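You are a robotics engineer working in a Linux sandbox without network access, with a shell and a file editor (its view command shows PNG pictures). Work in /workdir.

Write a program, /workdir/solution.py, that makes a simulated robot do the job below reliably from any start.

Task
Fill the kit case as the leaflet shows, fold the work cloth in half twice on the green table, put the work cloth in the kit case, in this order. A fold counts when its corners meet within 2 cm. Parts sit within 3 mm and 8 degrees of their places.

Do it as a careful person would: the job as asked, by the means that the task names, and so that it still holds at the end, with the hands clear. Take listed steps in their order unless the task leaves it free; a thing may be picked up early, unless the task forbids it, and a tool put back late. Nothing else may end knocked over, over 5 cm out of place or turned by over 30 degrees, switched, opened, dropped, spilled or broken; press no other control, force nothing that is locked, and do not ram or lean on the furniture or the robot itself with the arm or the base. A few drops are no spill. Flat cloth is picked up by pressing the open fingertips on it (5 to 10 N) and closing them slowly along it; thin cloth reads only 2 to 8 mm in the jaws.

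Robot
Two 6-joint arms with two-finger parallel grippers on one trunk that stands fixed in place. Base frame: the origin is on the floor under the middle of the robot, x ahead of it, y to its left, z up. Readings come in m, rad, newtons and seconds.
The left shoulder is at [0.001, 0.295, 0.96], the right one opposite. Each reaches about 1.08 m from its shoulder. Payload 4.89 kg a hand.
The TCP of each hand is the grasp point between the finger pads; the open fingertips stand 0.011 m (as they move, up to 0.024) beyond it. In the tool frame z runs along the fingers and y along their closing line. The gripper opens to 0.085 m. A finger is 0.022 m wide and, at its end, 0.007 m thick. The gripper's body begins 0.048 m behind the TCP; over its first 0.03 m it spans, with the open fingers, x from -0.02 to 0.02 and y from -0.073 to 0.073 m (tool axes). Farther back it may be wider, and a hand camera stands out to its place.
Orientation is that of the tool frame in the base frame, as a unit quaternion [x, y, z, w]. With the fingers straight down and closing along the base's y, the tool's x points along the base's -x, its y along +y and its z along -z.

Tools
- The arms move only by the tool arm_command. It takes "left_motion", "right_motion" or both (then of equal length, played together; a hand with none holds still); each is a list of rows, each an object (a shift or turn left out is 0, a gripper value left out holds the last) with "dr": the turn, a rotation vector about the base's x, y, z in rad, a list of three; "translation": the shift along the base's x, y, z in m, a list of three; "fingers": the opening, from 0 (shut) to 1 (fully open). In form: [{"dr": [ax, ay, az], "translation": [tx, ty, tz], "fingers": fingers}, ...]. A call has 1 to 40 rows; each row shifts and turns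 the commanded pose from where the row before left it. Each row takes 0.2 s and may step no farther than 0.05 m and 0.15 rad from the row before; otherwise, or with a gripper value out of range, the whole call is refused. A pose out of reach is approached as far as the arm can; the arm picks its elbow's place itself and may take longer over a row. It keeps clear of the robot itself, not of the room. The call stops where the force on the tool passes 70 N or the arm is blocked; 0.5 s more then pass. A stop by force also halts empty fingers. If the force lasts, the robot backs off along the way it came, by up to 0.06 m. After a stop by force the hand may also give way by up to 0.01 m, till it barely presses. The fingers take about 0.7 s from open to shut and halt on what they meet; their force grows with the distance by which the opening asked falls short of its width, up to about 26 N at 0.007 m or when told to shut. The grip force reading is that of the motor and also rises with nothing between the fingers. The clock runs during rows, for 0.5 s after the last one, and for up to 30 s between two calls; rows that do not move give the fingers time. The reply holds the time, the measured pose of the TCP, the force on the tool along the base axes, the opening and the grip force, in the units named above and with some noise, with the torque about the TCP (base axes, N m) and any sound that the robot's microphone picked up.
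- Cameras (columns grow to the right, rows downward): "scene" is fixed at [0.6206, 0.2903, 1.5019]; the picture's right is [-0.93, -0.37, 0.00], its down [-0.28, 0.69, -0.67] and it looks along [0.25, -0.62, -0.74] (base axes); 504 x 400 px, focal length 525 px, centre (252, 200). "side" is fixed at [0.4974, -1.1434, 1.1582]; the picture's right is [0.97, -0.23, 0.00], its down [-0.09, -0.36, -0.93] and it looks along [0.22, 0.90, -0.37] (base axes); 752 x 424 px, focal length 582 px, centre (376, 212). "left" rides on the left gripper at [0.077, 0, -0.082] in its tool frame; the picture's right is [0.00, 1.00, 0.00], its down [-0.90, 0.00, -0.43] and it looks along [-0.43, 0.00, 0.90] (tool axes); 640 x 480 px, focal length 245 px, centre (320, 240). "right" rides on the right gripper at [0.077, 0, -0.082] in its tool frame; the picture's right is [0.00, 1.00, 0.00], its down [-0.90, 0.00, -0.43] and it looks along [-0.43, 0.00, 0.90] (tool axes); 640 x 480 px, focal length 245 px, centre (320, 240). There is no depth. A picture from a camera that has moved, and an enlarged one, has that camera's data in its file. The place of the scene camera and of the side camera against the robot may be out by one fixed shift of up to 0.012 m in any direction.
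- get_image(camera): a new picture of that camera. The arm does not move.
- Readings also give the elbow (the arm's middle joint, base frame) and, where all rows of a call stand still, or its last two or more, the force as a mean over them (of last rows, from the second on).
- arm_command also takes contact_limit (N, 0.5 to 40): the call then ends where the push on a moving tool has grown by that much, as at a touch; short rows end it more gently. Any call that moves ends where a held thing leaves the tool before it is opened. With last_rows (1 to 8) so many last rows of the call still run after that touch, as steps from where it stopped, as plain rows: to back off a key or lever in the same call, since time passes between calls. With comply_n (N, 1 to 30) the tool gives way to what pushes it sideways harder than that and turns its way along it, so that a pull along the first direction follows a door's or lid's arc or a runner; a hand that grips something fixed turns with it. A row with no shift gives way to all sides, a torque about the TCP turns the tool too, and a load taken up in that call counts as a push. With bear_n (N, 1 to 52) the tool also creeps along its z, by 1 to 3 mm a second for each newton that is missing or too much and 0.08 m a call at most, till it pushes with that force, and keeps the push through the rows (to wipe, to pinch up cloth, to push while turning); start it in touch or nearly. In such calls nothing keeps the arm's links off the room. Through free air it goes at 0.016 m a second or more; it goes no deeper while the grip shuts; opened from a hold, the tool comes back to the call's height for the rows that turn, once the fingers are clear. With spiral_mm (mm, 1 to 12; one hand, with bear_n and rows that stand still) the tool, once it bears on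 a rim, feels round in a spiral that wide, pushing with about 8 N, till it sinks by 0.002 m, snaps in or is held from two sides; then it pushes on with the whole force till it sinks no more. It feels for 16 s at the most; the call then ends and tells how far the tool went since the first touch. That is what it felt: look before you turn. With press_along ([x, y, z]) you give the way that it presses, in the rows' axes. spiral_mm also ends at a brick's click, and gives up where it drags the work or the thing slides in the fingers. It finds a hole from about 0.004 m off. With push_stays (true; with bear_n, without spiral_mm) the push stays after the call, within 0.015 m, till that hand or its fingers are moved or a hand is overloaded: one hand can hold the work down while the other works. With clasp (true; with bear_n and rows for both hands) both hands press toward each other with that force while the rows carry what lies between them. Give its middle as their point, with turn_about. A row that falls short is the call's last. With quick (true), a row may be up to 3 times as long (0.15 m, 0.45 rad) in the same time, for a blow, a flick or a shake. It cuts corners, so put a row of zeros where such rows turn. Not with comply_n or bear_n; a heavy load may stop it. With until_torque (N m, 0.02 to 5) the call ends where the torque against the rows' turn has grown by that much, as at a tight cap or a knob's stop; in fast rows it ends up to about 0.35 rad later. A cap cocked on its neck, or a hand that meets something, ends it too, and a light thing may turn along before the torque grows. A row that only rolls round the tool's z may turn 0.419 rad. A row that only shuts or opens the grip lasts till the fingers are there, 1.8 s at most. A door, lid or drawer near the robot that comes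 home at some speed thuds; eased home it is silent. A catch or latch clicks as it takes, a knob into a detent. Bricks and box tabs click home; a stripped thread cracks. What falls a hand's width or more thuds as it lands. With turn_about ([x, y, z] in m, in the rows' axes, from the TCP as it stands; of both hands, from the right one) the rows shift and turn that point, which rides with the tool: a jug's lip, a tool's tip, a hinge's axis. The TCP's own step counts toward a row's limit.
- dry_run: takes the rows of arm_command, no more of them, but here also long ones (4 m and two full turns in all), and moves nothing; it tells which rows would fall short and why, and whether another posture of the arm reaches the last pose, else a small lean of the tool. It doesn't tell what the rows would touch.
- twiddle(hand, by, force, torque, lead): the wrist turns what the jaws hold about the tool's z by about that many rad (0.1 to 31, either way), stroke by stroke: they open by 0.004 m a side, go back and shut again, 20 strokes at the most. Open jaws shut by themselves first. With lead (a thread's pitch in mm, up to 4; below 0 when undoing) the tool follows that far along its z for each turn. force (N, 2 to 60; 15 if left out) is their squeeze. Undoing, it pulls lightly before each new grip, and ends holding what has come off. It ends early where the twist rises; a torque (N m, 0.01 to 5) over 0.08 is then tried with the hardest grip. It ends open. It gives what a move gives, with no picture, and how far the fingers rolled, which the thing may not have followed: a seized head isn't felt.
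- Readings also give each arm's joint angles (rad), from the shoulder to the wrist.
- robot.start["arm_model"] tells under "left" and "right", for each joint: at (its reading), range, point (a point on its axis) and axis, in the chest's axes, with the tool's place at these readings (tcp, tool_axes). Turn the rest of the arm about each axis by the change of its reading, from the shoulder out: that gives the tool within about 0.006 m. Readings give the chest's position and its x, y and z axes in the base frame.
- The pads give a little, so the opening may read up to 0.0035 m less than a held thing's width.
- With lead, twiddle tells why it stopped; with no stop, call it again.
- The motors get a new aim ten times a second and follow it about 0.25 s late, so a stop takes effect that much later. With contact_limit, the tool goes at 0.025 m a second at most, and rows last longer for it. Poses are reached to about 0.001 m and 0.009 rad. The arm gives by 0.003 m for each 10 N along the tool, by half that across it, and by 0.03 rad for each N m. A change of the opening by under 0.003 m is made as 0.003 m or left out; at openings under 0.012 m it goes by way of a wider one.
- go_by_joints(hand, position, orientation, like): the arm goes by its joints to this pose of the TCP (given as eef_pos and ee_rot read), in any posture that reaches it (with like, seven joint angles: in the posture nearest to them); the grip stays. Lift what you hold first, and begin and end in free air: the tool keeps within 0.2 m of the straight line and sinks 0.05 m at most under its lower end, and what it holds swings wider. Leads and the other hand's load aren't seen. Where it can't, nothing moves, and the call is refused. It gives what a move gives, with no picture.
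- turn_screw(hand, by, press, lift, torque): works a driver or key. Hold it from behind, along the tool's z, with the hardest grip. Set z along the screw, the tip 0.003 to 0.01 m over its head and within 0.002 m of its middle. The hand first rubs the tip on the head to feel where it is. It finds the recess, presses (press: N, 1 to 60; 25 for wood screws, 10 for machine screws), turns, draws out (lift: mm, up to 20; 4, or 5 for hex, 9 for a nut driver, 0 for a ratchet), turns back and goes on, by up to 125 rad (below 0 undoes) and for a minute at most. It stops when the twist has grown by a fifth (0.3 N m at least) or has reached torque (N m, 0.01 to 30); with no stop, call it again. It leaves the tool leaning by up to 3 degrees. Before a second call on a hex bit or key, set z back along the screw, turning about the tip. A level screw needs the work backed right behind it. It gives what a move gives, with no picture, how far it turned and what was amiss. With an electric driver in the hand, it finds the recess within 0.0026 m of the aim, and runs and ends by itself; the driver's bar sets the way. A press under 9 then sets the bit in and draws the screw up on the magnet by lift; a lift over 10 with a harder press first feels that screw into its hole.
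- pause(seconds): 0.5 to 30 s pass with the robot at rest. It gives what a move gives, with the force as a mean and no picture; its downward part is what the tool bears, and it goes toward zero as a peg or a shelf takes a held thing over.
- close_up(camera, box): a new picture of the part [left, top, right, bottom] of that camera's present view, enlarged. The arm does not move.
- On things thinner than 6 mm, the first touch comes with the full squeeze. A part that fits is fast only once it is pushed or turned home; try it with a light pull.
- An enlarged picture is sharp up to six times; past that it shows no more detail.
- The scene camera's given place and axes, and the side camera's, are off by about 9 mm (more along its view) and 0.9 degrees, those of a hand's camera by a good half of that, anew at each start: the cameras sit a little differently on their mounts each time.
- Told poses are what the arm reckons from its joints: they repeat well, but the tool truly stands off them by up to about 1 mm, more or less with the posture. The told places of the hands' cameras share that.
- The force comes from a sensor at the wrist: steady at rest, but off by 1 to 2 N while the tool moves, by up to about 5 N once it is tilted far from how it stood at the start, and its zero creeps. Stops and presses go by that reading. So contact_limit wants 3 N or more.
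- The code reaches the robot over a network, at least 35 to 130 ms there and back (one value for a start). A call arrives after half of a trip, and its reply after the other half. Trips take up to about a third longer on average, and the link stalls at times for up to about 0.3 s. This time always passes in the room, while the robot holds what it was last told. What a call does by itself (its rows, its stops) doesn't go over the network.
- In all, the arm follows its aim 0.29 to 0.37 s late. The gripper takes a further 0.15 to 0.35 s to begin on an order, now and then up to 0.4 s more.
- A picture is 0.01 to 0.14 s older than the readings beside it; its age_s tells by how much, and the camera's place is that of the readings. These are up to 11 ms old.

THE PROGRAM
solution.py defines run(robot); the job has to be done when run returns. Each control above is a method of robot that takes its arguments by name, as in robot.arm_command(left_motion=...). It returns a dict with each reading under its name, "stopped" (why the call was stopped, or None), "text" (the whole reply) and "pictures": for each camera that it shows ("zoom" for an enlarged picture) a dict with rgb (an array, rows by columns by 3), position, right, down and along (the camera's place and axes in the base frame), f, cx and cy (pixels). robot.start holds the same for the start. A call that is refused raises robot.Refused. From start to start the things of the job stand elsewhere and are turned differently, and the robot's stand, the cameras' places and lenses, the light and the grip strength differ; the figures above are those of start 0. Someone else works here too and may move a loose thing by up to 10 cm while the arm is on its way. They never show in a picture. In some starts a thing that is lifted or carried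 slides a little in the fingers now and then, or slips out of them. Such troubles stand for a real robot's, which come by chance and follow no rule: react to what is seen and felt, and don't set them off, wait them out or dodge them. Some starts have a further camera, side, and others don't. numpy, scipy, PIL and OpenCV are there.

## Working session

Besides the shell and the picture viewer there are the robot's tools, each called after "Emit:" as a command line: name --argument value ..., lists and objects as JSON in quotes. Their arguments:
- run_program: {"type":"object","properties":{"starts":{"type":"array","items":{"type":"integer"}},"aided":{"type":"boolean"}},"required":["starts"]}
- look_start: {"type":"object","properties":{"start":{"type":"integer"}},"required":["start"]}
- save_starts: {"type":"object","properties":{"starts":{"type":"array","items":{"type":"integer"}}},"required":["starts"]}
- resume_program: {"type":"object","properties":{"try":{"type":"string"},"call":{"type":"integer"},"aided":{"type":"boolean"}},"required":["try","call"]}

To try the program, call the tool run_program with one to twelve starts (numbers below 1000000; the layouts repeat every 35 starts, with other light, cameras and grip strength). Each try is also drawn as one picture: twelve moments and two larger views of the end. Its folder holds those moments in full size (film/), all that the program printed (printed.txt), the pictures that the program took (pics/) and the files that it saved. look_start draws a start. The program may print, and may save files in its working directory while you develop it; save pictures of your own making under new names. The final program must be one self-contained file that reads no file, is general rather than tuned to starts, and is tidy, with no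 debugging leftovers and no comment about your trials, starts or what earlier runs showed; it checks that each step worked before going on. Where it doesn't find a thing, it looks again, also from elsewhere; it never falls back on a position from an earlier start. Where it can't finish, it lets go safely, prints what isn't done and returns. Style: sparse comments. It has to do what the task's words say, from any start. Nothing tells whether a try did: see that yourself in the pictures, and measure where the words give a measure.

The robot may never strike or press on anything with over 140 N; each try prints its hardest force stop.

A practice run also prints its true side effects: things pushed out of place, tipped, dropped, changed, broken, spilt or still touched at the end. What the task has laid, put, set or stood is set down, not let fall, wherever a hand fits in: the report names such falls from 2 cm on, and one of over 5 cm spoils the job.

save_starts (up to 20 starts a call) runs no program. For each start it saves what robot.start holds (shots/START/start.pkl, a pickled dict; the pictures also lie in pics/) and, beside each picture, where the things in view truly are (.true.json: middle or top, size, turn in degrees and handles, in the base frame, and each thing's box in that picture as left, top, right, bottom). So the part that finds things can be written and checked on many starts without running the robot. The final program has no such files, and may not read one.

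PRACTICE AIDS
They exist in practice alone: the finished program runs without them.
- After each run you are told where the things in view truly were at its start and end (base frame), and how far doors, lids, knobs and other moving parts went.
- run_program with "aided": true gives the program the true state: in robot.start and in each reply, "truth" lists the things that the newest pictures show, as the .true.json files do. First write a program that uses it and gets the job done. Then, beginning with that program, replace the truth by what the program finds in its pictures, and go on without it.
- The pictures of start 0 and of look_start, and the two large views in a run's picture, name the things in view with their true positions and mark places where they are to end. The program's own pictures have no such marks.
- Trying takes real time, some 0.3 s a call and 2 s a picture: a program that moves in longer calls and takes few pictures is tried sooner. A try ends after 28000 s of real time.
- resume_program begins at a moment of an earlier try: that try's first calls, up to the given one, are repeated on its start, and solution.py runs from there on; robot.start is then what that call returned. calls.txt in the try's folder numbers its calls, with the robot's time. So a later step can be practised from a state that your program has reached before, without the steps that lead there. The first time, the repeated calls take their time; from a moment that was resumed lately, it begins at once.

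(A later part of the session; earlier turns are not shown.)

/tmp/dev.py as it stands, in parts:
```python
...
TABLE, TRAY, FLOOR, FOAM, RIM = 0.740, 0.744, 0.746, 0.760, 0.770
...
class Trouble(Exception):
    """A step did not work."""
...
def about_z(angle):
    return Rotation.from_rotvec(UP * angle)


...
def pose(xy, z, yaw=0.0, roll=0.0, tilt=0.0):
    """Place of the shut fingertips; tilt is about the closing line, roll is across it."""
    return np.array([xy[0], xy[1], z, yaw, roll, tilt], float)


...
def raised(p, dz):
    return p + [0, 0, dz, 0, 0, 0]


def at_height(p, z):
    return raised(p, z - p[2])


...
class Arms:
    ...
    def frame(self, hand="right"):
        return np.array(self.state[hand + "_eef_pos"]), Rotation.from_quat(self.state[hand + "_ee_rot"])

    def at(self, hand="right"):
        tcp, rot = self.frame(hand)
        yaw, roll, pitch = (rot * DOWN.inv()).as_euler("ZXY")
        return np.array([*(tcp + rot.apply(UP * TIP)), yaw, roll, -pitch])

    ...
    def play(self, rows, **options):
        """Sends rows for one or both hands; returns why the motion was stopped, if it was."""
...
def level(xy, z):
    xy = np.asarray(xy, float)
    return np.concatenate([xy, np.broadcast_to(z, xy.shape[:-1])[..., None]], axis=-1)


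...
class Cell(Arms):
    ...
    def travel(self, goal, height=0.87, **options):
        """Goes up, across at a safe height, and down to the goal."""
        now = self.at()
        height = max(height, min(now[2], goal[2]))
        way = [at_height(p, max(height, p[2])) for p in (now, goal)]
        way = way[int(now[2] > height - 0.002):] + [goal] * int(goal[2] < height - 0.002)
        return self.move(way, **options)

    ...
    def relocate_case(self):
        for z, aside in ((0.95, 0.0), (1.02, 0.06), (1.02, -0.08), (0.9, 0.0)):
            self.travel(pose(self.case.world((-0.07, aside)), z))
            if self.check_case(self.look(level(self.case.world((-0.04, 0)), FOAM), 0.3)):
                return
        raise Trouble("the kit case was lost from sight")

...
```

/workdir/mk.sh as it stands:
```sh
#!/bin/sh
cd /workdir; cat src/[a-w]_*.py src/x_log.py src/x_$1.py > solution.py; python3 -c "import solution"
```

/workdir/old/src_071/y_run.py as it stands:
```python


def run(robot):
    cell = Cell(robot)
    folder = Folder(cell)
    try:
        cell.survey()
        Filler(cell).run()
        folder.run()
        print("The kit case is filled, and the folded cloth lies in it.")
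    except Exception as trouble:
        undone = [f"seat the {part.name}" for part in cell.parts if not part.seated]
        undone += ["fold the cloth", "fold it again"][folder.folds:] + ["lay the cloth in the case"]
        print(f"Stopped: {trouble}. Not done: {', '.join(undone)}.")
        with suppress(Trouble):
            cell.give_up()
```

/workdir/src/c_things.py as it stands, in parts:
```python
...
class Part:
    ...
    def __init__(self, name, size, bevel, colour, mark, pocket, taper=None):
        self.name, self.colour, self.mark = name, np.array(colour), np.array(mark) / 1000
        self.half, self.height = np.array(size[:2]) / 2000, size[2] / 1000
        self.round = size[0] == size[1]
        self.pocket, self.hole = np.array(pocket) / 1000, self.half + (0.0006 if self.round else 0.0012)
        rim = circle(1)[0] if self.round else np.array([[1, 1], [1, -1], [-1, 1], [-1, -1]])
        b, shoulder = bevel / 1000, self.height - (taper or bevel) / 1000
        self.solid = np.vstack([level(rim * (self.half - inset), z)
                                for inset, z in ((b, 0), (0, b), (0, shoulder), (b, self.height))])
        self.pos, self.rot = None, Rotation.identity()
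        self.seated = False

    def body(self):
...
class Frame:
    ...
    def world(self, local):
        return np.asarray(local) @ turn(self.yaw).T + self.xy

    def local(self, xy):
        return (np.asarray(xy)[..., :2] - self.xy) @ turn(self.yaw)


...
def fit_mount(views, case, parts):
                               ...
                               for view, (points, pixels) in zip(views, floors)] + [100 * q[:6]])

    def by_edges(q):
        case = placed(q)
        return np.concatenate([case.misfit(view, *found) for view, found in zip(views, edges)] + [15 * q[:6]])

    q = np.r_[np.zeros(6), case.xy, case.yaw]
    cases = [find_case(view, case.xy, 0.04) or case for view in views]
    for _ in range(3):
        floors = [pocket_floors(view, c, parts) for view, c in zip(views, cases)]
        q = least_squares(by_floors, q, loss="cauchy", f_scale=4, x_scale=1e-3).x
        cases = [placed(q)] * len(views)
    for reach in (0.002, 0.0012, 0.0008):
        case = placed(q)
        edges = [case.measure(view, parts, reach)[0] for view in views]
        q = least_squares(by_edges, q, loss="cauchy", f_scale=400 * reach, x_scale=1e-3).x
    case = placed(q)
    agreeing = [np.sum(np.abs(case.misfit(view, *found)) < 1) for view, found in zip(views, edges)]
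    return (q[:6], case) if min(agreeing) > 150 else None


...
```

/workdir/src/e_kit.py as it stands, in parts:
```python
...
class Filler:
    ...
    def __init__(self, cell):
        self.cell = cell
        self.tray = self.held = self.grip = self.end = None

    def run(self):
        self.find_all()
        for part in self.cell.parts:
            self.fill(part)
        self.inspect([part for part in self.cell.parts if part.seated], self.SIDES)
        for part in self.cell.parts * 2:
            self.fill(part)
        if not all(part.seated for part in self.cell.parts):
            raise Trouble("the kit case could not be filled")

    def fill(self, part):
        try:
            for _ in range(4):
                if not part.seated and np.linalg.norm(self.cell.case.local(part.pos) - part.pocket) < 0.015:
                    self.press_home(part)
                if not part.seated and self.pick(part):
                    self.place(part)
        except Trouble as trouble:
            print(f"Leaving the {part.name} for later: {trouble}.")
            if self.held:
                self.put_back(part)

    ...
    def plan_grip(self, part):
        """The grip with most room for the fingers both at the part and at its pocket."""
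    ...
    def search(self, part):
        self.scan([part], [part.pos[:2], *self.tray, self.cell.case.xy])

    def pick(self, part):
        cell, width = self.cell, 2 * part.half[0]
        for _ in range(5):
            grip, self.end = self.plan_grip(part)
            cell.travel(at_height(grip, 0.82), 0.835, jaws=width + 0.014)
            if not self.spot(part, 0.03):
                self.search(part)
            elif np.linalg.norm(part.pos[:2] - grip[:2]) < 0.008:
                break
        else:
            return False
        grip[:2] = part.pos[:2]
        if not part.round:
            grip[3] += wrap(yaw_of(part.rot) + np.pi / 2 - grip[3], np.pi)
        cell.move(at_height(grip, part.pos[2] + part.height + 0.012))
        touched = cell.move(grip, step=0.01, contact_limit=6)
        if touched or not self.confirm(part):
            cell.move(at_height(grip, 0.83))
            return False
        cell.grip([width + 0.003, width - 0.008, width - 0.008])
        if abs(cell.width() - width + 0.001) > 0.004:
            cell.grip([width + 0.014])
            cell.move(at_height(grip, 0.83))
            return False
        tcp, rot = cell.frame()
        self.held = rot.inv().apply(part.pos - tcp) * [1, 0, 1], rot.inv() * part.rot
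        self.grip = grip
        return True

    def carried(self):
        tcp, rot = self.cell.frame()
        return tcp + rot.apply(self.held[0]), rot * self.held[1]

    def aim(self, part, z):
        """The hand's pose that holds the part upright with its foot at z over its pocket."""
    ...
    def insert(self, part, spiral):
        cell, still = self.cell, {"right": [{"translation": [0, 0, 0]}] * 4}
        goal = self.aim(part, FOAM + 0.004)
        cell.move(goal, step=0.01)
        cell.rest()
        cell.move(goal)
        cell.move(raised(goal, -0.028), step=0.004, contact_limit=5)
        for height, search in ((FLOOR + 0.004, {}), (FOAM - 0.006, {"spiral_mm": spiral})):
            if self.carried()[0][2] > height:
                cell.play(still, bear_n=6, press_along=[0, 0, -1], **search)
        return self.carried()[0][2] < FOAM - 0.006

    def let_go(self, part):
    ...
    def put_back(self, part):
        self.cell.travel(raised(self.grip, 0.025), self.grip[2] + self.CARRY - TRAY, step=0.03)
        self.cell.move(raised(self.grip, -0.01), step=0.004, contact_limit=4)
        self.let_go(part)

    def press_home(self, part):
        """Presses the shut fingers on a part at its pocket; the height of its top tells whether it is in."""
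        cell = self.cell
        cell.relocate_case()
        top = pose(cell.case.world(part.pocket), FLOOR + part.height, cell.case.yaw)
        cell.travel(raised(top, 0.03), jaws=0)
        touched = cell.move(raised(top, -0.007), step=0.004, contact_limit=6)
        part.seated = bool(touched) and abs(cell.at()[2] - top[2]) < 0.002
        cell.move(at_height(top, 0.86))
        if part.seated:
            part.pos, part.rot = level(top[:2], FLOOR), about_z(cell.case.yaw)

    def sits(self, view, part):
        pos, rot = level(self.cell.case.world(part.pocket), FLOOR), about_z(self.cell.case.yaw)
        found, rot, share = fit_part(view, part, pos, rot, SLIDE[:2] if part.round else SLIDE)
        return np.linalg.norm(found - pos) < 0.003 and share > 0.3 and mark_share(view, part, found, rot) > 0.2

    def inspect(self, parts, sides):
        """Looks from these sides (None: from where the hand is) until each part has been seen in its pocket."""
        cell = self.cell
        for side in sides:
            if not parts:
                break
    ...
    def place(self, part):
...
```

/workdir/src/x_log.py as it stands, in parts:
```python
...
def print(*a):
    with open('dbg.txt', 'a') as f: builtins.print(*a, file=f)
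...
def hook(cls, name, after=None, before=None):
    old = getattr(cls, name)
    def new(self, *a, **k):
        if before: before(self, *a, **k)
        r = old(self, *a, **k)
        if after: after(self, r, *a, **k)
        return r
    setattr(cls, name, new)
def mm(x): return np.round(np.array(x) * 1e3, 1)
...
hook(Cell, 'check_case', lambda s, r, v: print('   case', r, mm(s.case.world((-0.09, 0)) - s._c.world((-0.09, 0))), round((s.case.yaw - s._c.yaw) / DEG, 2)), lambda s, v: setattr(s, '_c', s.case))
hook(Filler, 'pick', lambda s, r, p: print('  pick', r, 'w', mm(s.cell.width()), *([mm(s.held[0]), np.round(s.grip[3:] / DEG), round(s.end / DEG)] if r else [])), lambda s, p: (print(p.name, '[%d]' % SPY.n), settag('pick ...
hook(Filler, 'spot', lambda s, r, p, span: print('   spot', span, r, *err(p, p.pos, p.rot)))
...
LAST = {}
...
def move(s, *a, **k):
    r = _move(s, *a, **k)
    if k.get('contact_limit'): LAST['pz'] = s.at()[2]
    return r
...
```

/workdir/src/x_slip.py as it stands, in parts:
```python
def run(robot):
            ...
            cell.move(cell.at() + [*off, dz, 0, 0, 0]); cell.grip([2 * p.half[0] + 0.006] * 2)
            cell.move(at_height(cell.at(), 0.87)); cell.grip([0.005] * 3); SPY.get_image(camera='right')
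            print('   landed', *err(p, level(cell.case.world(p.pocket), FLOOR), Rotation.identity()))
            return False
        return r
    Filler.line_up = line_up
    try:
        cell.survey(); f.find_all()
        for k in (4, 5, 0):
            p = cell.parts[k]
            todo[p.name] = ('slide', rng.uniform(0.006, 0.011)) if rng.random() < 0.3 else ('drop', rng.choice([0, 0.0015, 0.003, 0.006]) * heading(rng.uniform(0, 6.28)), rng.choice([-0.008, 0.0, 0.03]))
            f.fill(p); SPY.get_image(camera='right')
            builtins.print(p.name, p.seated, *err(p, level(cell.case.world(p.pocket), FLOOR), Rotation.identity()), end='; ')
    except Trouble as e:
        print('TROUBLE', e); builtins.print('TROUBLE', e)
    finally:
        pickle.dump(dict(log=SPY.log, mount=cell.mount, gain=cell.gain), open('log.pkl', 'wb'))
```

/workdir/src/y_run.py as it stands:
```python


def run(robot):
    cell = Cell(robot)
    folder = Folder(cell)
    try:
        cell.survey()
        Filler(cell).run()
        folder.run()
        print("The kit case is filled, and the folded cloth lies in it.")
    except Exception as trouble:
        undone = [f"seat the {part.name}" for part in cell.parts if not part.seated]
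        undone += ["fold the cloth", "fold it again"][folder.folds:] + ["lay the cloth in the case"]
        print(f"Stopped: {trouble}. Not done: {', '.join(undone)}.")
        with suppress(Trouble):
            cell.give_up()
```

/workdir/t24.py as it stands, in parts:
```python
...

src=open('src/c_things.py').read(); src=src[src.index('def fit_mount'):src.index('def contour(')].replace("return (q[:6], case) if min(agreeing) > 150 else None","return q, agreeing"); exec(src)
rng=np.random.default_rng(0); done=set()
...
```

```bash
cd /workdir && python3 - <<'E'
def sub(f,a,b):
    s=open(f).read(); assert s.count(a)==1,(f,a,s.count(a)); open(f,'w').write(s.replace(a,b))
f='src/c_things.py'
sub(f,'''        self.seated = False
''','''        self.grip, self.seated = None, False
''')
f='src/e_kit.py'
sub(f,'''        for part in self.cell.parts:
            self.fill(part)
        self.inspect([part for part in self.cell.parts if part.seated], self.SIDES)
        for part in self.cell.parts * 2:
            self.fill(part)
        if not all(part.seated for part in self.cell.parts):
            raise Trouble("the kit case could not be filled")
''','''        for _ in range(3):
            for part in self.cell.parts:
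                self.fill(part)
            self.inspect([part for part in self.cell.parts if part.seated], self.SIDES)
            if all(part.seated for part in self.cell.parts):
                return
        raise Trouble("the kit case could not be filled")
''')
sub(f,'''            for _ in range(4):
                if not part.seated and np.linalg.norm(self.cell.case.local(part.pos) - part.pocket) < 0.015:
                    self.press_home(part)
                if not part.seated and self.pick(part):
                    self.place(part)
''','''            for _ in range(5):
                if part.seated:
                    break
                if part.grip is not None and np.linalg.norm(self.cell.case.local(part.pos) - part.pocket) < 0.018:
                    self.press_home(part)
                elif self.pick(part):
                    self.place(part)
''')
sub(f,'self.tray = self.held = self.grip = self.end = None','self.tray = self.held = self.end = None')
sub(f,'''        cell.grip([width + 0.003, width - 0.008, width - 0.008])
        if abs(cell.width() - width + 0.001) > 0.004:
            cell.grip([width + 0.014])
            cell.move(at_height(grip, 0.83))
            return False
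        tcp, rot = cell.frame()
        self.held = rot.inv().apply(part.pos - tcp) * [1, 0, 1], rot.inv() * part.rot
        self.grip = grip
        return True
''','''        part.grip = grip
        return self.shut_on(part)

    def shut_on(self, part):
        cell, width = self.cell, 2 * part.half[0]
        cell.grip([width + 0.003, width - 0.008, width - 0.008])
        if abs(cell.width() - width + 0.001) > 0.004:
            cell.grip([max(width, cell.width()) + 0.014])
            cell.move(at_height(cell.at(), 0.83))
            return False
        tcp, rot = cell.frame()
        self.held = rot.inv().apply(part.pos - tcp) * [1, 0, 1], rot.inv() * part.rot
        return True
''')
sub(f,'''        cell, still = self.cell, {"right": [{"translation": [0, 0, 0]}] * 4}
        goal = self.aim(part, FOAM + 0.004)
''','''        cell, goal = self.cell, self.aim(part, FOAM + 0.004)
''')
sub(f,'''                cell.play(still, bear_n=6, press_along=[0, 0, -1], **search)
        return self.carried()[0][2] < FOAM - 0.006
''','''                self.bear(**search)
        return self.carried()[0][2] < FOAM - 0.006

    def bear(self, **search):
        self.cell.play({"right": [{"translation": [0, 0, 0]}] * 4}, bear_n=6, press_along=[0, 0, -1], **search)
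''')
sub(f,'''        self.cell.travel(raised(self.grip, 0.025), self.grip[2] + self.CARRY - TRAY, step=0.03)
        self.cell.move(raised(self.grip, -0.01), step=0.004, contact_limit=4)
''','''        self.cell.travel(raised(part.grip, 0.025), part.grip[2] + self.CARRY - TRAY, step=0.03)
        self.cell.move(raised(part.grip, -0.012), step=0.004, contact_limit=4)
''')
s=open(f).read(); a=s.index('    def press_home'); b=s.index('    def sits(')
s=s[:a]+s[b:]
s=s.rstrip('\n')+'''

    def press_home(self, part):
        """Presses on a part that lies at its pocket; if it stays cocked, it goes back to the tray to right itself."""
        cell = self.cell
        cell.relocate_case()
        top = pose(cell.case.world(part.pocket), FLOOR + part.height, cell.case.yaw)
        cell.travel(raised(top, 0.03), jaws=0)
        if not cell.move(raised(top, -0.007), step=0.004, contact_limit=5):
            return self.search(part)
        self.bear()
        part.pos, part.rot = level(top[:2], cell.at()[2] - part.height), about_z(cell.case.yaw)
        part.seated = abs(part.pos[2] - FLOOR) < 0.002
        self.inspect([part] * int(part.seated), self.SIDES)
        if not part.seated:
            grip = self.plan_grip(part)[0]
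            cell.move(raised(cell.at(), 0.03))
            cell.travel(raised(grip, 0.035), jaws=2 * part.half[0] + 0.024)
            cell.move(grip, step=0.01, contact_limit=6)
            if self.shut_on(part):
                self.put_back(part)
'''+'\n'*(len(open(f).read())-len(open(f).read().rstrip('\n'))-1)
open(f,'w').write(s)
E
sed -i 's/np.round(s.grip\[3:\] \/ DEG)/np.round(p.grip[3:] \/ DEG)/' src/x_log.py
cat >> src/x_log.py <<'E'
hook(Filler, 'bear', lambda s, r, **k: LAST.update(pz=s.cell.at()[2]) or print('   bear', mm(s.cell.at()[2] - FLOOR)))
hook(Filler, 'shut_on', lambda s, r, p: print('   shut', r, mm(s.cell.width())))
hook(Filler, 'put_back', lambda s, r, p: print('   put back', mm(p.pos[2] - TRAY)))
E
sed -i "s/for k in (4, 5, 0):/for k in (4, 5):/; s/rng.random() < 0.3/rng.random() < 0.1/; s/rng.choice(\[0, 0.0015, 0.003, 0.006\])/rng.choice([0.0015, 0.003, 0.005])/; s/            f.fill(p); SPY/            f.fill(p); f.fill(p); SPY/" src/x_slip.py; tail -c 300 src/e_kit.py | cat -A | tail -4; head -3 src/f_fold.py; ./mk.sh slip
```

```text
            cell.travel(raised(grip, 0.035), jaws=2 * part.half[0] + 0.024)$
            cell.move(grip, step=0.01, contact_limit=6)$
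            if self.shut_on(part):$
                self.put_back(part)$


def hand_gap(p, width, obstacles):
```

Emit:
run_program --starts '[1,3,4,5,6,7]' --aided true

```text
start 1: the program ran to its end; ended at 196 s after 147 calls; force stops 0; side effects: none; picture: runs/075_start1/film.png
truly, at the start (base frame, m): kit case middle [0.78, -0.268, 0.755], turned -96.0 degrees; amber bead tube middle [0.797, -0.079, 0.772], turned -85.0 degrees; rose kit spool middle [0.733, -0.084, 0.766], turned -85.0 degrees; mint kit spool middle [0.791, -0.013, 0.766], turned -85.0 degrees; blue bead tube middle [0.728, -0.018, 0.772], turned -85.0 degrees; clasp tin middle [0.661, -0.089, 0.759], turned -85.0 degrees; needle case middle [0.855, -0.074, 0.77], turned -85.0 degrees; glue stick middle [0.849, -0.008, 0.775], turned -85.0 degrees; wax block middle [0.656, -0.022, 0.76], turned 5.0 degrees; work cloth middle [0.752, -0.542, 0.741], its own corners [[0.64, -0.387, 0.741], [0.598, -0.644, 0.741], [0.857, -0.69, 0.741], [0.898, -0.433, 0.741]], 100% lying open; green table top [0.9, -0.095, 0.74], turned -90.0 degrees; kit case top [0.844, -0.275, 0.746], turned -96.0 degrees; goods tray middle [0.748, -0.05, 0.746], turned -85.0 degrees; teal t-shirt middle [0.757, 0.267, 0.762], its own corners (two of the hem, then the upper outer ends) [[0.706, 0.26, 0.745], [0.725, 0.269, 0.742], [0.795, 0.21, 0.741], [0.673, 0.345, 0.741]], the middle of its top edge [0.805, 0.311, 0.742], 23% lying open
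truly, at the end (base frame, m): kit case middle [0.78, -0.268, 0.755], turned -96.0 degrees; amber bead tube middle [0.797, -0.079, 0.772], turned -85.0 degrees; rose kit spool middle [0.733, -0.084, 0.766], turned -85.0 degrees; mint kit spool middle [0.791, -0.013, 0.766], turned -85.0 degrees; blue bead tube middle [0.728, -0.018, 0.772], turned -85.0 degrees; clasp tin middle [0.653, -0.22, 0.777], turned -15.0 degrees; needle case middle [0.855, -0.074, 0.77], turned -85.0 degrees; glue stick middle [0.849, -0.008, 0.775], turned -85.0 degrees; wax block middle [0.651, -0.321, 0.762], turned 83.0 degrees; work cloth middle [0.752, -0.542, 0.741], its own corners [[0.64, -0.387, 0.741], [0.598, -0.644, 0.741], [0.857, -0.69, 0.741], [0.898, -0.433, 0.741]], 100% lying open; green table top [0.9, -0.095, 0.74], turned -90.0 degrees; kit case top [0.844, -0.275, 0.746], turned -96.0 degrees; goods tray middle [0.748, -0.05, 0.746], turned -85.0 degrees; kit leaflet middle [1.122, -0.22, 0.873], turned -90.0 degrees; teal t-shirt middle [0.757, 0.267, 0.762], its own corners (two of the hem, then the upper outer ends) [[0.706, 0.26, 0.745], [0.725, 0.269, 0.742], [0.795, 0.21, 0.741], [0.673, 0.345, 0.741]], the middle of its top edge [0.805, 0.311, 0.742], 23% lying open
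wax block True [-0.4  1.5  0. ] tilt 0; clasp tin False [ 12.3  34.4 -16. ] tilt 180;

start 3: the program ran to its end; ended at 147 s after 109 calls; force stops 0; side effects: none; picture: runs/075_start3/film.png
truly, at the start (base frame, m): kit case middle [0.789, -0.151, 0.755], turned -95.0 degrees; amber bead tube middle [0.804, 0.019, 0.772], turned -90.0 degrees; rose kit spool middle [0.74, 0.019, 0.766], turned -90.0 degrees; mint kit spool middle [0.804, 0.085, 0.766], turned -90.0 degrees; blue bead tube middle [0.74, 0.085, 0.772], turned -90.0 degrees; clasp tin middle [0.668, 0.021, 0.759], turned -90.0 degrees; needle case middle [0.862, 0.019, 0.77], turned -90.0 degrees; glue stick middle [0.862, 0.085, 0.775], turned -90.0 degrees; wax block middle [0.668, 0.088, 0.76], turned 0.0 degrees; work cloth middle [0.748, -0.417, 0.741], its own corners [[0.607, -0.289, 0.741], [0.619, -0.549, 0.741], [0.881, -0.54, 0.741], [0.869, -0.28, 0.741]], 100% lying open; green table top [0.9, 0.005, 0.74], turned -90.0 degrees; kit case top [0.853, -0.157, 0.746], turned -95.0 degrees; goods tray middle [0.758, 0.052, 0.746], turned -90.0 degrees; calculator middle [0.45, -0.73, 0.81], turned 174.0 degrees; rubber stamp middle [0.48, -0.85, 0.839], turned -172.0 degrees; teal t-shirt middle [0.758, 0.367, 0.762], its own corners (two of the hem, then the upper outer ends) [[0.706, 0.36, 0.745], [0.725, 0.368, 0.742], [0.795, 0.309, 0.741], [0.673, 0.445, 0.741]], the middle of its top edge [0.805, 0.411, 0.742], 23% lying open
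truly, at the end (base frame, m): kit case middle [0.791, -0.151, 0.755], turned -96.0 degrees; amber bead tube middle [0.804, 0.019, 0.772], turned -90.0 degrees; rose kit spool middle [0.74, 0.019, 0.766], turned -90.0 degrees; mint kit spool middle [0.804, 0.085, 0.766], turned -90.0 degrees; blue bead tube middle [0.74, 0.085, 0.772], turned -90.0 degrees; clasp tin middle [0.676, -0.071, 0.761], turned -104.0 degrees; needle case middle [0.862, 0.019, 0.77], turned -90.0 degrees; glue stick middle [0.862, 0.085, 0.775], turned -90.0 degrees; wax block middle [0.662, -0.206, 0.762], turned -96.0 degrees; work cloth middle [0.748, -0.417, 0.741], its own corners [[0.607, -0.289, 0.741], [0.619, -0.549, 0.741], [0.881, -0.54, 0.741], [0.869, -0.28, 0.741]], 100% lying open; green table top [0.9, 0.005, 0.74], turned -90.0 degrees; kit case top [0.854, -0.158, 0.746], turned -96.0 degrees; goods tray middle [0.758, 0.052, 0.746], turned -90.0 degrees; kit leaflet middle [1.1, 0.018, 0.873], turned -95.0 degrees; teal t-shirt middle [0.758, 0.367, 0.762], its own corners (two of the hem, then the upper outer ends) [[0.706, 0.36, 0.745], [0.725, 0.368, 0.742], [0.795, 0.309, 0.741], [0.673, 0.445, 0.741]], the middle of its top edge [0.805, 0.411, 0.742], 23% lying open
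wax block True [ 0.6 -0.   0. ] tilt 0; clasp tin True [ 0.3 -0.3  0. ] tilt 0;

start 4: the program ran to its end; ended at 492 s after 289 calls; force stops 0; side effects: none; picture: runs/075_start4/film.png
truly, at the start (base frame, m): kit case middle [0.748, -0.143, 0.755], turned -92.0 degrees; amber bead tube middle [0.801, 0.017, 0.772], turned -90.0 degrees; rose kit spool middle [0.737, 0.017, 0.766], turned -90.0 degrees; mint kit spool middle [0.801, 0.083, 0.766], turned -90.0 degrees; blue bead tube middle [0.737, 0.083, 0.772], turned -90.0 degrees; clasp tin middle [0.665, 0.018, 0.759], turned -90.0 degrees; needle case middle [0.859, 0.017, 0.77], turned -90.0 degrees; glue stick middle [0.859, 0.083, 0.775], turned -90.0 degrees; wax block middle [0.665, 0.085, 0.76], turned 0.0 degrees; work cloth middle [0.775, -0.455, 0.741], its own corners [[0.651, -0.31, 0.741], [0.631, -0.569, 0.741], [0.892, -0.593, 0.741], [0.913, -0.334, 0.741]], 100% lying open; green table top [0.9, 0.005, 0.74], turned -90.0 degrees; kit case top [0.812, -0.145, 0.746], turned -92.0 degrees; goods tray middle [0.755, 0.05, 0.746], turned -90.0 degrees; calculator middle [0.45, -0.73, 0.81], turned 174.0 degrees; teal t-shirt middle [0.757, 0.367, 0.762], its own corners (two of the hem, then the upper outer ends) [[0.706, 0.36, 0.745], [0.725, 0.369, 0.742], [0.795, 0.31, 0.741], [0.673, 0.445, 0.741]], the middle of its top edge [0.805, 0.411, 0.742], 23% lying open
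truly, at the end (base frame, m): kit case middle [0.804, -0.14, 0.755], turned -90.0 degrees; amber bead tube middle [0.801, 0.017, 0.772], turned -90.0 degrees; rose kit spool middle [0.737, 0.017, 0.766], turned -90.0 degrees; mint kit spool middle [0.801, 0.083, 0.766], turned -90.0 degrees; blue bead tube middle [0.737, 0.083, 0.772], turned -90.0 degrees; clasp tin middle [0.678, -0.07, 0.771], turned -115.0 degrees; needle case middle [0.859, 0.017, 0.77], turned -90.0 degrees; glue stick middle [0.859, 0.083, 0.775], turned -90.0 degrees; wax block middle [0.678, -0.206, 0.769], turned -90.0 degrees; work cloth middle [0.775, -0.455, 0.741], its own corners [[0.651, -0.31, 0.741], [0.631, -0.569, 0.741], [0.892, -0.593, 0.741], [0.913, -0.334, 0.741]], 100% lying open; green table top [0.9, 0.005, 0.74], turned -90.0 degrees; kit case top [0.868, -0.14, 0.746], turned -90.0 degrees; goods tray middle [0.755, 0.05, 0.746], turned -90.0 degrees; kit leaflet middle [1.067, -0.139, 0.873], turned -94.0 degrees; teal t-shirt middle [0.757, 0.367, 0.762], its own corners (two of the hem, then the upper outer ends) [[0.706, 0.36, 0.745], [0.725, 0.369, 0.742], [0.795, 0.31, 0.741], [0.673, 0.445, 0.741]], the middle of its top edge [0.805, 0.411, 0.742], 23% lying open
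wax block False [-3. -1. -7.] tilt 55; clasp tin False [  0.2  -1.2 -10. ] tilt 35;

start 5: the program ran to its end; ended at 293 s after 205 calls; force stops 0; side effects: none; picture: runs/075_start5/film.png
truly, at the start (base frame, m): kit case middle [0.75, -0.205, 0.755], turned -95.0 degrees; amber bead tube middle [0.787, -0.031, 0.772], turned -91.0 degrees; rose kit spool middle [0.723, -0.029, 0.766], turned -91.0 degrees; mint kit spool middle [0.788, 0.035, 0.766], turned -91.0 degrees; blue bead tube middle [0.724, 0.037, 0.772], turned -91.0 degrees; clasp tin middle [0.651, -0.027, 0.759], turned -91.0 degrees; needle case middle [0.845, -0.031, 0.77], turned -91.0 degrees; glue stick middle [0.846, 0.035, 0.775], turned -91.0 degrees; wax block middle [0.652, 0.04, 0.76], turned -1.0 degrees; work cloth middle [0.825, -0.493, 0.741], its own corners [[0.713, -0.338, 0.741], [0.672, -0.595, 0.741], [0.93, -0.64, 0.741], [0.972, -0.384, 0.741]], 100% lying open; green table top [0.9, -0.045, 0.74], turned -90.0 degrees; kit case top [0.814, -0.211, 0.746], turned -95.0 degrees; goods tray middle [0.742, 0.003, 0.746], turned -91.0 degrees; teal t-shirt middle [0.757, 0.317, 0.762], its own corners (two of the hem, then the upper outer ends) [[0.706, 0.31, 0.745], [0.725, 0.319, 0.742], [0.795, 0.26, 0.741], [0.673, 0.395, 0.741]], the middle of its top edge [0.805, 0.361, 0.742], 23% lying open
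truly, at the end (base frame, m): kit case middle [0.749, -0.205, 0.755], turned -95.0 degrees; amber bead tube middle [0.787, -0.031, 0.772], turned -91.0 degrees; rose kit spool middle [0.723, -0.029, 0.766], turned -91.0 degrees; mint kit spool middle [0.788, 0.035, 0.766], turned -91.0 degrees; blue bead tube middle [0.724, 0.037, 0.772], turned -91.0 degrees; clasp tin middle [0.634, -0.128, 0.772], turned -99.0 degrees; needle case middle [0.845, -0.031, 0.77], turned -91.0 degrees; glue stick middle [0.846, 0.035, 0.775], turned -91.0 degrees; wax block middle [0.621, -0.261, 0.762], turned 85.0 degrees; work cloth middle [0.825, -0.493, 0.741], its own corners [[0.713, -0.338, 0.741], [0.672, -0.595, 0.741], [0.93, -0.64, 0.741], [0.972, -0.384, 0.741]], 100% lying open; green table top [0.9, -0.045, 0.74], turned -90.0 degrees; kit case top [0.813, -0.21, 0.746], turned -95.0 degrees; goods tray middle [0.742, 0.003, 0.746], turned -91.0 degrees; teal t-shirt middle [0.757, 0.317, 0.762], its own corners (two of the hem, then the upper outer ends) [[0.706, 0.31, 0.745], [0.725, 0.319, 0.742], [0.795, 0.26, 0.741], [0.673, 0.395, 0.741]], the middle of its top edge [0.805, 0.361, 0.742], 23% lying open
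wax block True [-0.2  1.2  0. ] tilt 0; clasp tin False [ -1.9   2.3 -11. ] tilt 48;

start 6: the program ran to its end; ended at 285 s after 183 calls; force stops 0; side effects: none; picture: runs/075_start6/film.png
truly, at the start (base frame, m): kit case middle [0.791, -0.212, 0.755], turned -98.0 degrees; amber bead tube middle [0.816, -0.031, 0.772], turned -91.0 degrees; rose kit spool middle [0.752, -0.03, 0.766], turned -91.0 degrees; mint kit spool middle [0.817, 0.035, 0.766], turned -91.0 degrees; blue bead tube middle [0.753, 0.036, 0.772], turned -91.0 degrees; clasp tin middle [0.68, -0.027, 0.759], turned -91.0 degrees; needle case middle [0.874, -0.032, 0.77], turned -91.0 degrees; glue stick middle [0.875, 0.034, 0.775], turned -91.0 degrees; wax block middle [0.681, 0.04, 0.76], turned -1.0 degrees; work cloth middle [0.766, -0.481, 0.741], its own corners [[0.633, -0.345, 0.741], [0.629, -0.605, 0.741], [0.892, -0.613, 0.741], [0.896, -0.352, 0.741]], 100% lying open; green table top [0.9, -0.045, 0.74], turned -90.0 degrees; kit case top [0.854, -0.221, 0.746], turned -98.0 degrees; goods tray middle [0.77, 0.003, 0.746], turned -91.0 degrees; teal t-shirt middle [0.757, 0.317, 0.762], its own corners (two of the hem, then the upper outer ends) [[0.706, 0.31, 0.745], [0.725, 0.319, 0.742], [0.795, 0.26, 0.741], [0.673, 0.395, 0.741]], the middle of its top edge [0.805, 0.361, 0.742], 23% lying open; calculator middle [0.45, -0.78, 0.81], turned 174.0 degrees
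truly, at the end (base frame, m): kit case middle [0.795, -0.214, 0.755], turned -98.0 degrees; amber bead tube middle [0.816, -0.031, 0.772], turned -91.0 degrees; rose kit spool middle [0.752, -0.03, 0.766], turned -91.0 degrees; mint kit spool middle [0.817, 0.035, 0.766], turned -91.0 degrees; blue bead tube middle [0.753, 0.036, 0.772], turned -91.0 degrees; clasp tin middle [0.681, -0.129, 0.769], turned -84.0 degrees; needle case middle [0.874, -0.032, 0.77], turned -91.0 degrees; glue stick middle [0.875, 0.034, 0.775], turned -91.0 degrees; wax block middle [0.664, -0.262, 0.762], turned 82.0 degrees; work cloth middle [0.766, -0.481, 0.741], its own corners [[0.633, -0.345, 0.741], [0.629, -0.605, 0.741], [0.892, -0.613, 0.741], [0.896, -0.352, 0.741]], 100% lying open; green table top [0.9, -0.045, 0.74], turned -90.0 degrees; kit case top [0.859, -0.223, 0.746], turned -98.0 degrees; goods tray middle [0.77, 0.003, 0.746], turned -91.0 degrees; kit leaflet middle [1.105, -0.17, 0.873], turned -91.0 degrees; teal t-shirt middle [0.757, 0.317, 0.762], its own corners (two of the hem, then the upper outer ends) [[0.706, 0.31, 0.745], [0.725, 0.319, 0.742], [0.795, 0.26, 0.741], [0.673, 0.395, 0.741]], the middle of its top edge [0.805, 0.361, 0.742], 23% lying open
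wax block True [-0.9 -0.2  0. ] tilt 0; clasp tin False [ 0.2 -0.4 -8. ] tilt 27;

start 7: the program ran to its end; ended at 263 s after 181 calls; force stops 0; side effects: none; picture: runs/075_start7/film.png
truly, at the start (base frame, m): kit case middle [0.765, -0.241, 0.755], turned -90.0 degrees; amber bead tube middle [0.801, -0.083, 0.772], turned -90.0 degrees; rose kit spool middle [0.737, -0.083, 0.766], turned -90.0 degrees; mint kit spool middle [0.801, -0.017, 0.766], turned -90.0 degrees; blue bead tube middle [0.737, -0.017, 0.772], turned -90.0 degrees; clasp tin middle [0.665, -0.082, 0.759], turned -90.0 degrees; needle case middle [0.859, -0.083, 0.77], turned -90.0 degrees; glue stick middle [0.859, -0.017, 0.775], turned -90.0 degrees; wax block middle [0.665, -0.015, 0.76], turned 0.0 degrees; work cloth middle [0.761, -0.551, 0.741], its own corners [[0.627, -0.415, 0.741], [0.624, -0.675, 0.741], [0.887, -0.682, 0.741], [0.89, -0.421, 0.741]], 100% lying open; green table top [0.9, -0.095, 0.74], turned -90.0 degrees; kit case top [0.829, -0.241, 0.746], turned -90.0 degrees; goods tray middle [0.755, -0.05, 0.746], turned -90.0 degrees; teal t-shirt middle [0.757, 0.267, 0.762], its own corners (two of the hem, then the upper outer ends) [[0.706, 0.26, 0.745], [0.725, 0.268, 0.742], [0.795, 0.209, 0.741], [0.673, 0.345, 0.741]], the middle of its top edge [0.805, 0.311, 0.742], 23% lying open
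truly, at the end (base frame, m): kit case middle [0.777, -0.245, 0.755], turned -91.0 degrees; amber bead tube middle [0.801, -0.083, 0.772], turned -90.0 degrees; rose kit spool middle [0.737, -0.083, 0.766], turned -90.0 degrees; mint kit spool middle [0.801, -0.017, 0.766], turned -90.0 degrees; blue bead tube middle [0.737, -0.017, 0.772], turned -90.0 degrees; clasp tin middle [0.656, -0.174, 0.773], turned -89.0 degrees; needle case middle [0.859, -0.083, 0.77], turned -90.0 degrees; glue stick middle [0.859, -0.017, 0.775], turned -90.0 degrees; wax block middle [0.651, -0.309, 0.762], turned 88.0 degrees; work cloth middle [0.761, -0.551, 0.741], its own corners [[0.627, -0.415, 0.741], [0.624, -0.675, 0.741], [0.887, -0.682, 0.741], [0.89, -0.421, 0.741]], 100% lying open; green table top [0.9, -0.095, 0.74], turned -90.0 degrees; kit case top [0.841, -0.247, 0.746], turned -91.0 degrees; goods tray middle [0.755, -0.05, 0.746], turned -90.0 degrees; kit leaflet middle [1.081, -0.292, 0.873], turned -96.0 degrees; teal t-shirt middle [0.757, 0.267, 0.762], its own corners (two of the hem, then the upper outer ends) [[0.706, 0.26, 0.745], [0.725, 0.268, 0.742], [0.795, 0.209, 0.741], [0.673, 0.345, 0.741]], the middle of its top edge [0.805, 0.311, 0.742], 23% lying open
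wax block True [ 1.6 -0.6  0. ] tilt 0; clasp tin False [  0.9  -0.6 -12. ] tilt 90;
```

```bash
cd /workdir && ls && ls src && wc -l src/* && cat final.sh mk.sh
```

```text
all.txt
an.py
base.py
cal.pkl
chk.py
cl.py
dat.py
dev.py
f0.py
fa.py
final.sh
gains.pkl
held.pkl
ids.py
lib0.py
m2.py
mk.sh
mont.py
mounts.pkl
old
pics
rect.py
runs
shots
sm.py
solution.py
src
start0
t1.py
t10.py
t11.py
t12.py
t13.py
t14.py
t15.py
t16.py
t17.py
t18.py
t19.py
t2.py
t20.py
t21.py
t22.py
t23.py
t24.py
t25.py
t26.py
t27.py
t28.py
t29.py
t3.py
t30.py
t31.py
t32.py
t33.py
t34.py
t35.py
t36.py
t37.py
t38.py
t39.py
t4.py
t40.py
t41.py
t42.py
t43.py
t44.py
t45.py
t46.py
t47.py
t48.py
t5.py
t6.py
t7.py
t8.py
t9.py
tm.py
v
a_core.py
b_view.py
c_things.py
d_cell.py
e_kit.py
f_fold.py
x_cloth.py
x_collect.py
x_drop.py
x_exp.py
x_expo.py
x_f1.py
x_f2.py
x_f3.py
x_f4.py
x_full.py
x_kit.py
x_log.py
x_p1.py
x_peek.py
x_shape.py
x_slip.py
y_run.py
   175 src/a_core.py
   118 src/b_view.py
   403 src/c_things.py
   120 src/d_cell.py
   286 src/e_kit.py
   350 src/f_fold.py
    11 src/x_cloth.py
    30 src/x_collect.py
    32 src/x_drop.py
    45 src/x_exp.py
    14 src/x_expo.py
    26 src/x_f1.py
    30 src/x_f2.py
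    32 src/x_f3.py
    11 src/x_f4.py
     9 src/x_full.py
    10 src/x_kit.py
   131 src/x_log.py
    51 src/x_p1.py
     6 src/x_peek.py
     8 src/x_shape.py
    32 src/x_slip.py
    16 src/y_run.py
  1946 total
#!/bin/sh
cd /workdir; cat src/[a-w]_*.py src/y_run.py > solution.py; python3 -c "import solution"; awk 'length>120{print FILENAME": "FNR}' solution.py; wc -l solution.py
#!/bin/sh
cd /workdir; cat src/[a-w]_*.py src/x_log.py src/x_$1.py > solution.py; python3 -c "import solution"
```

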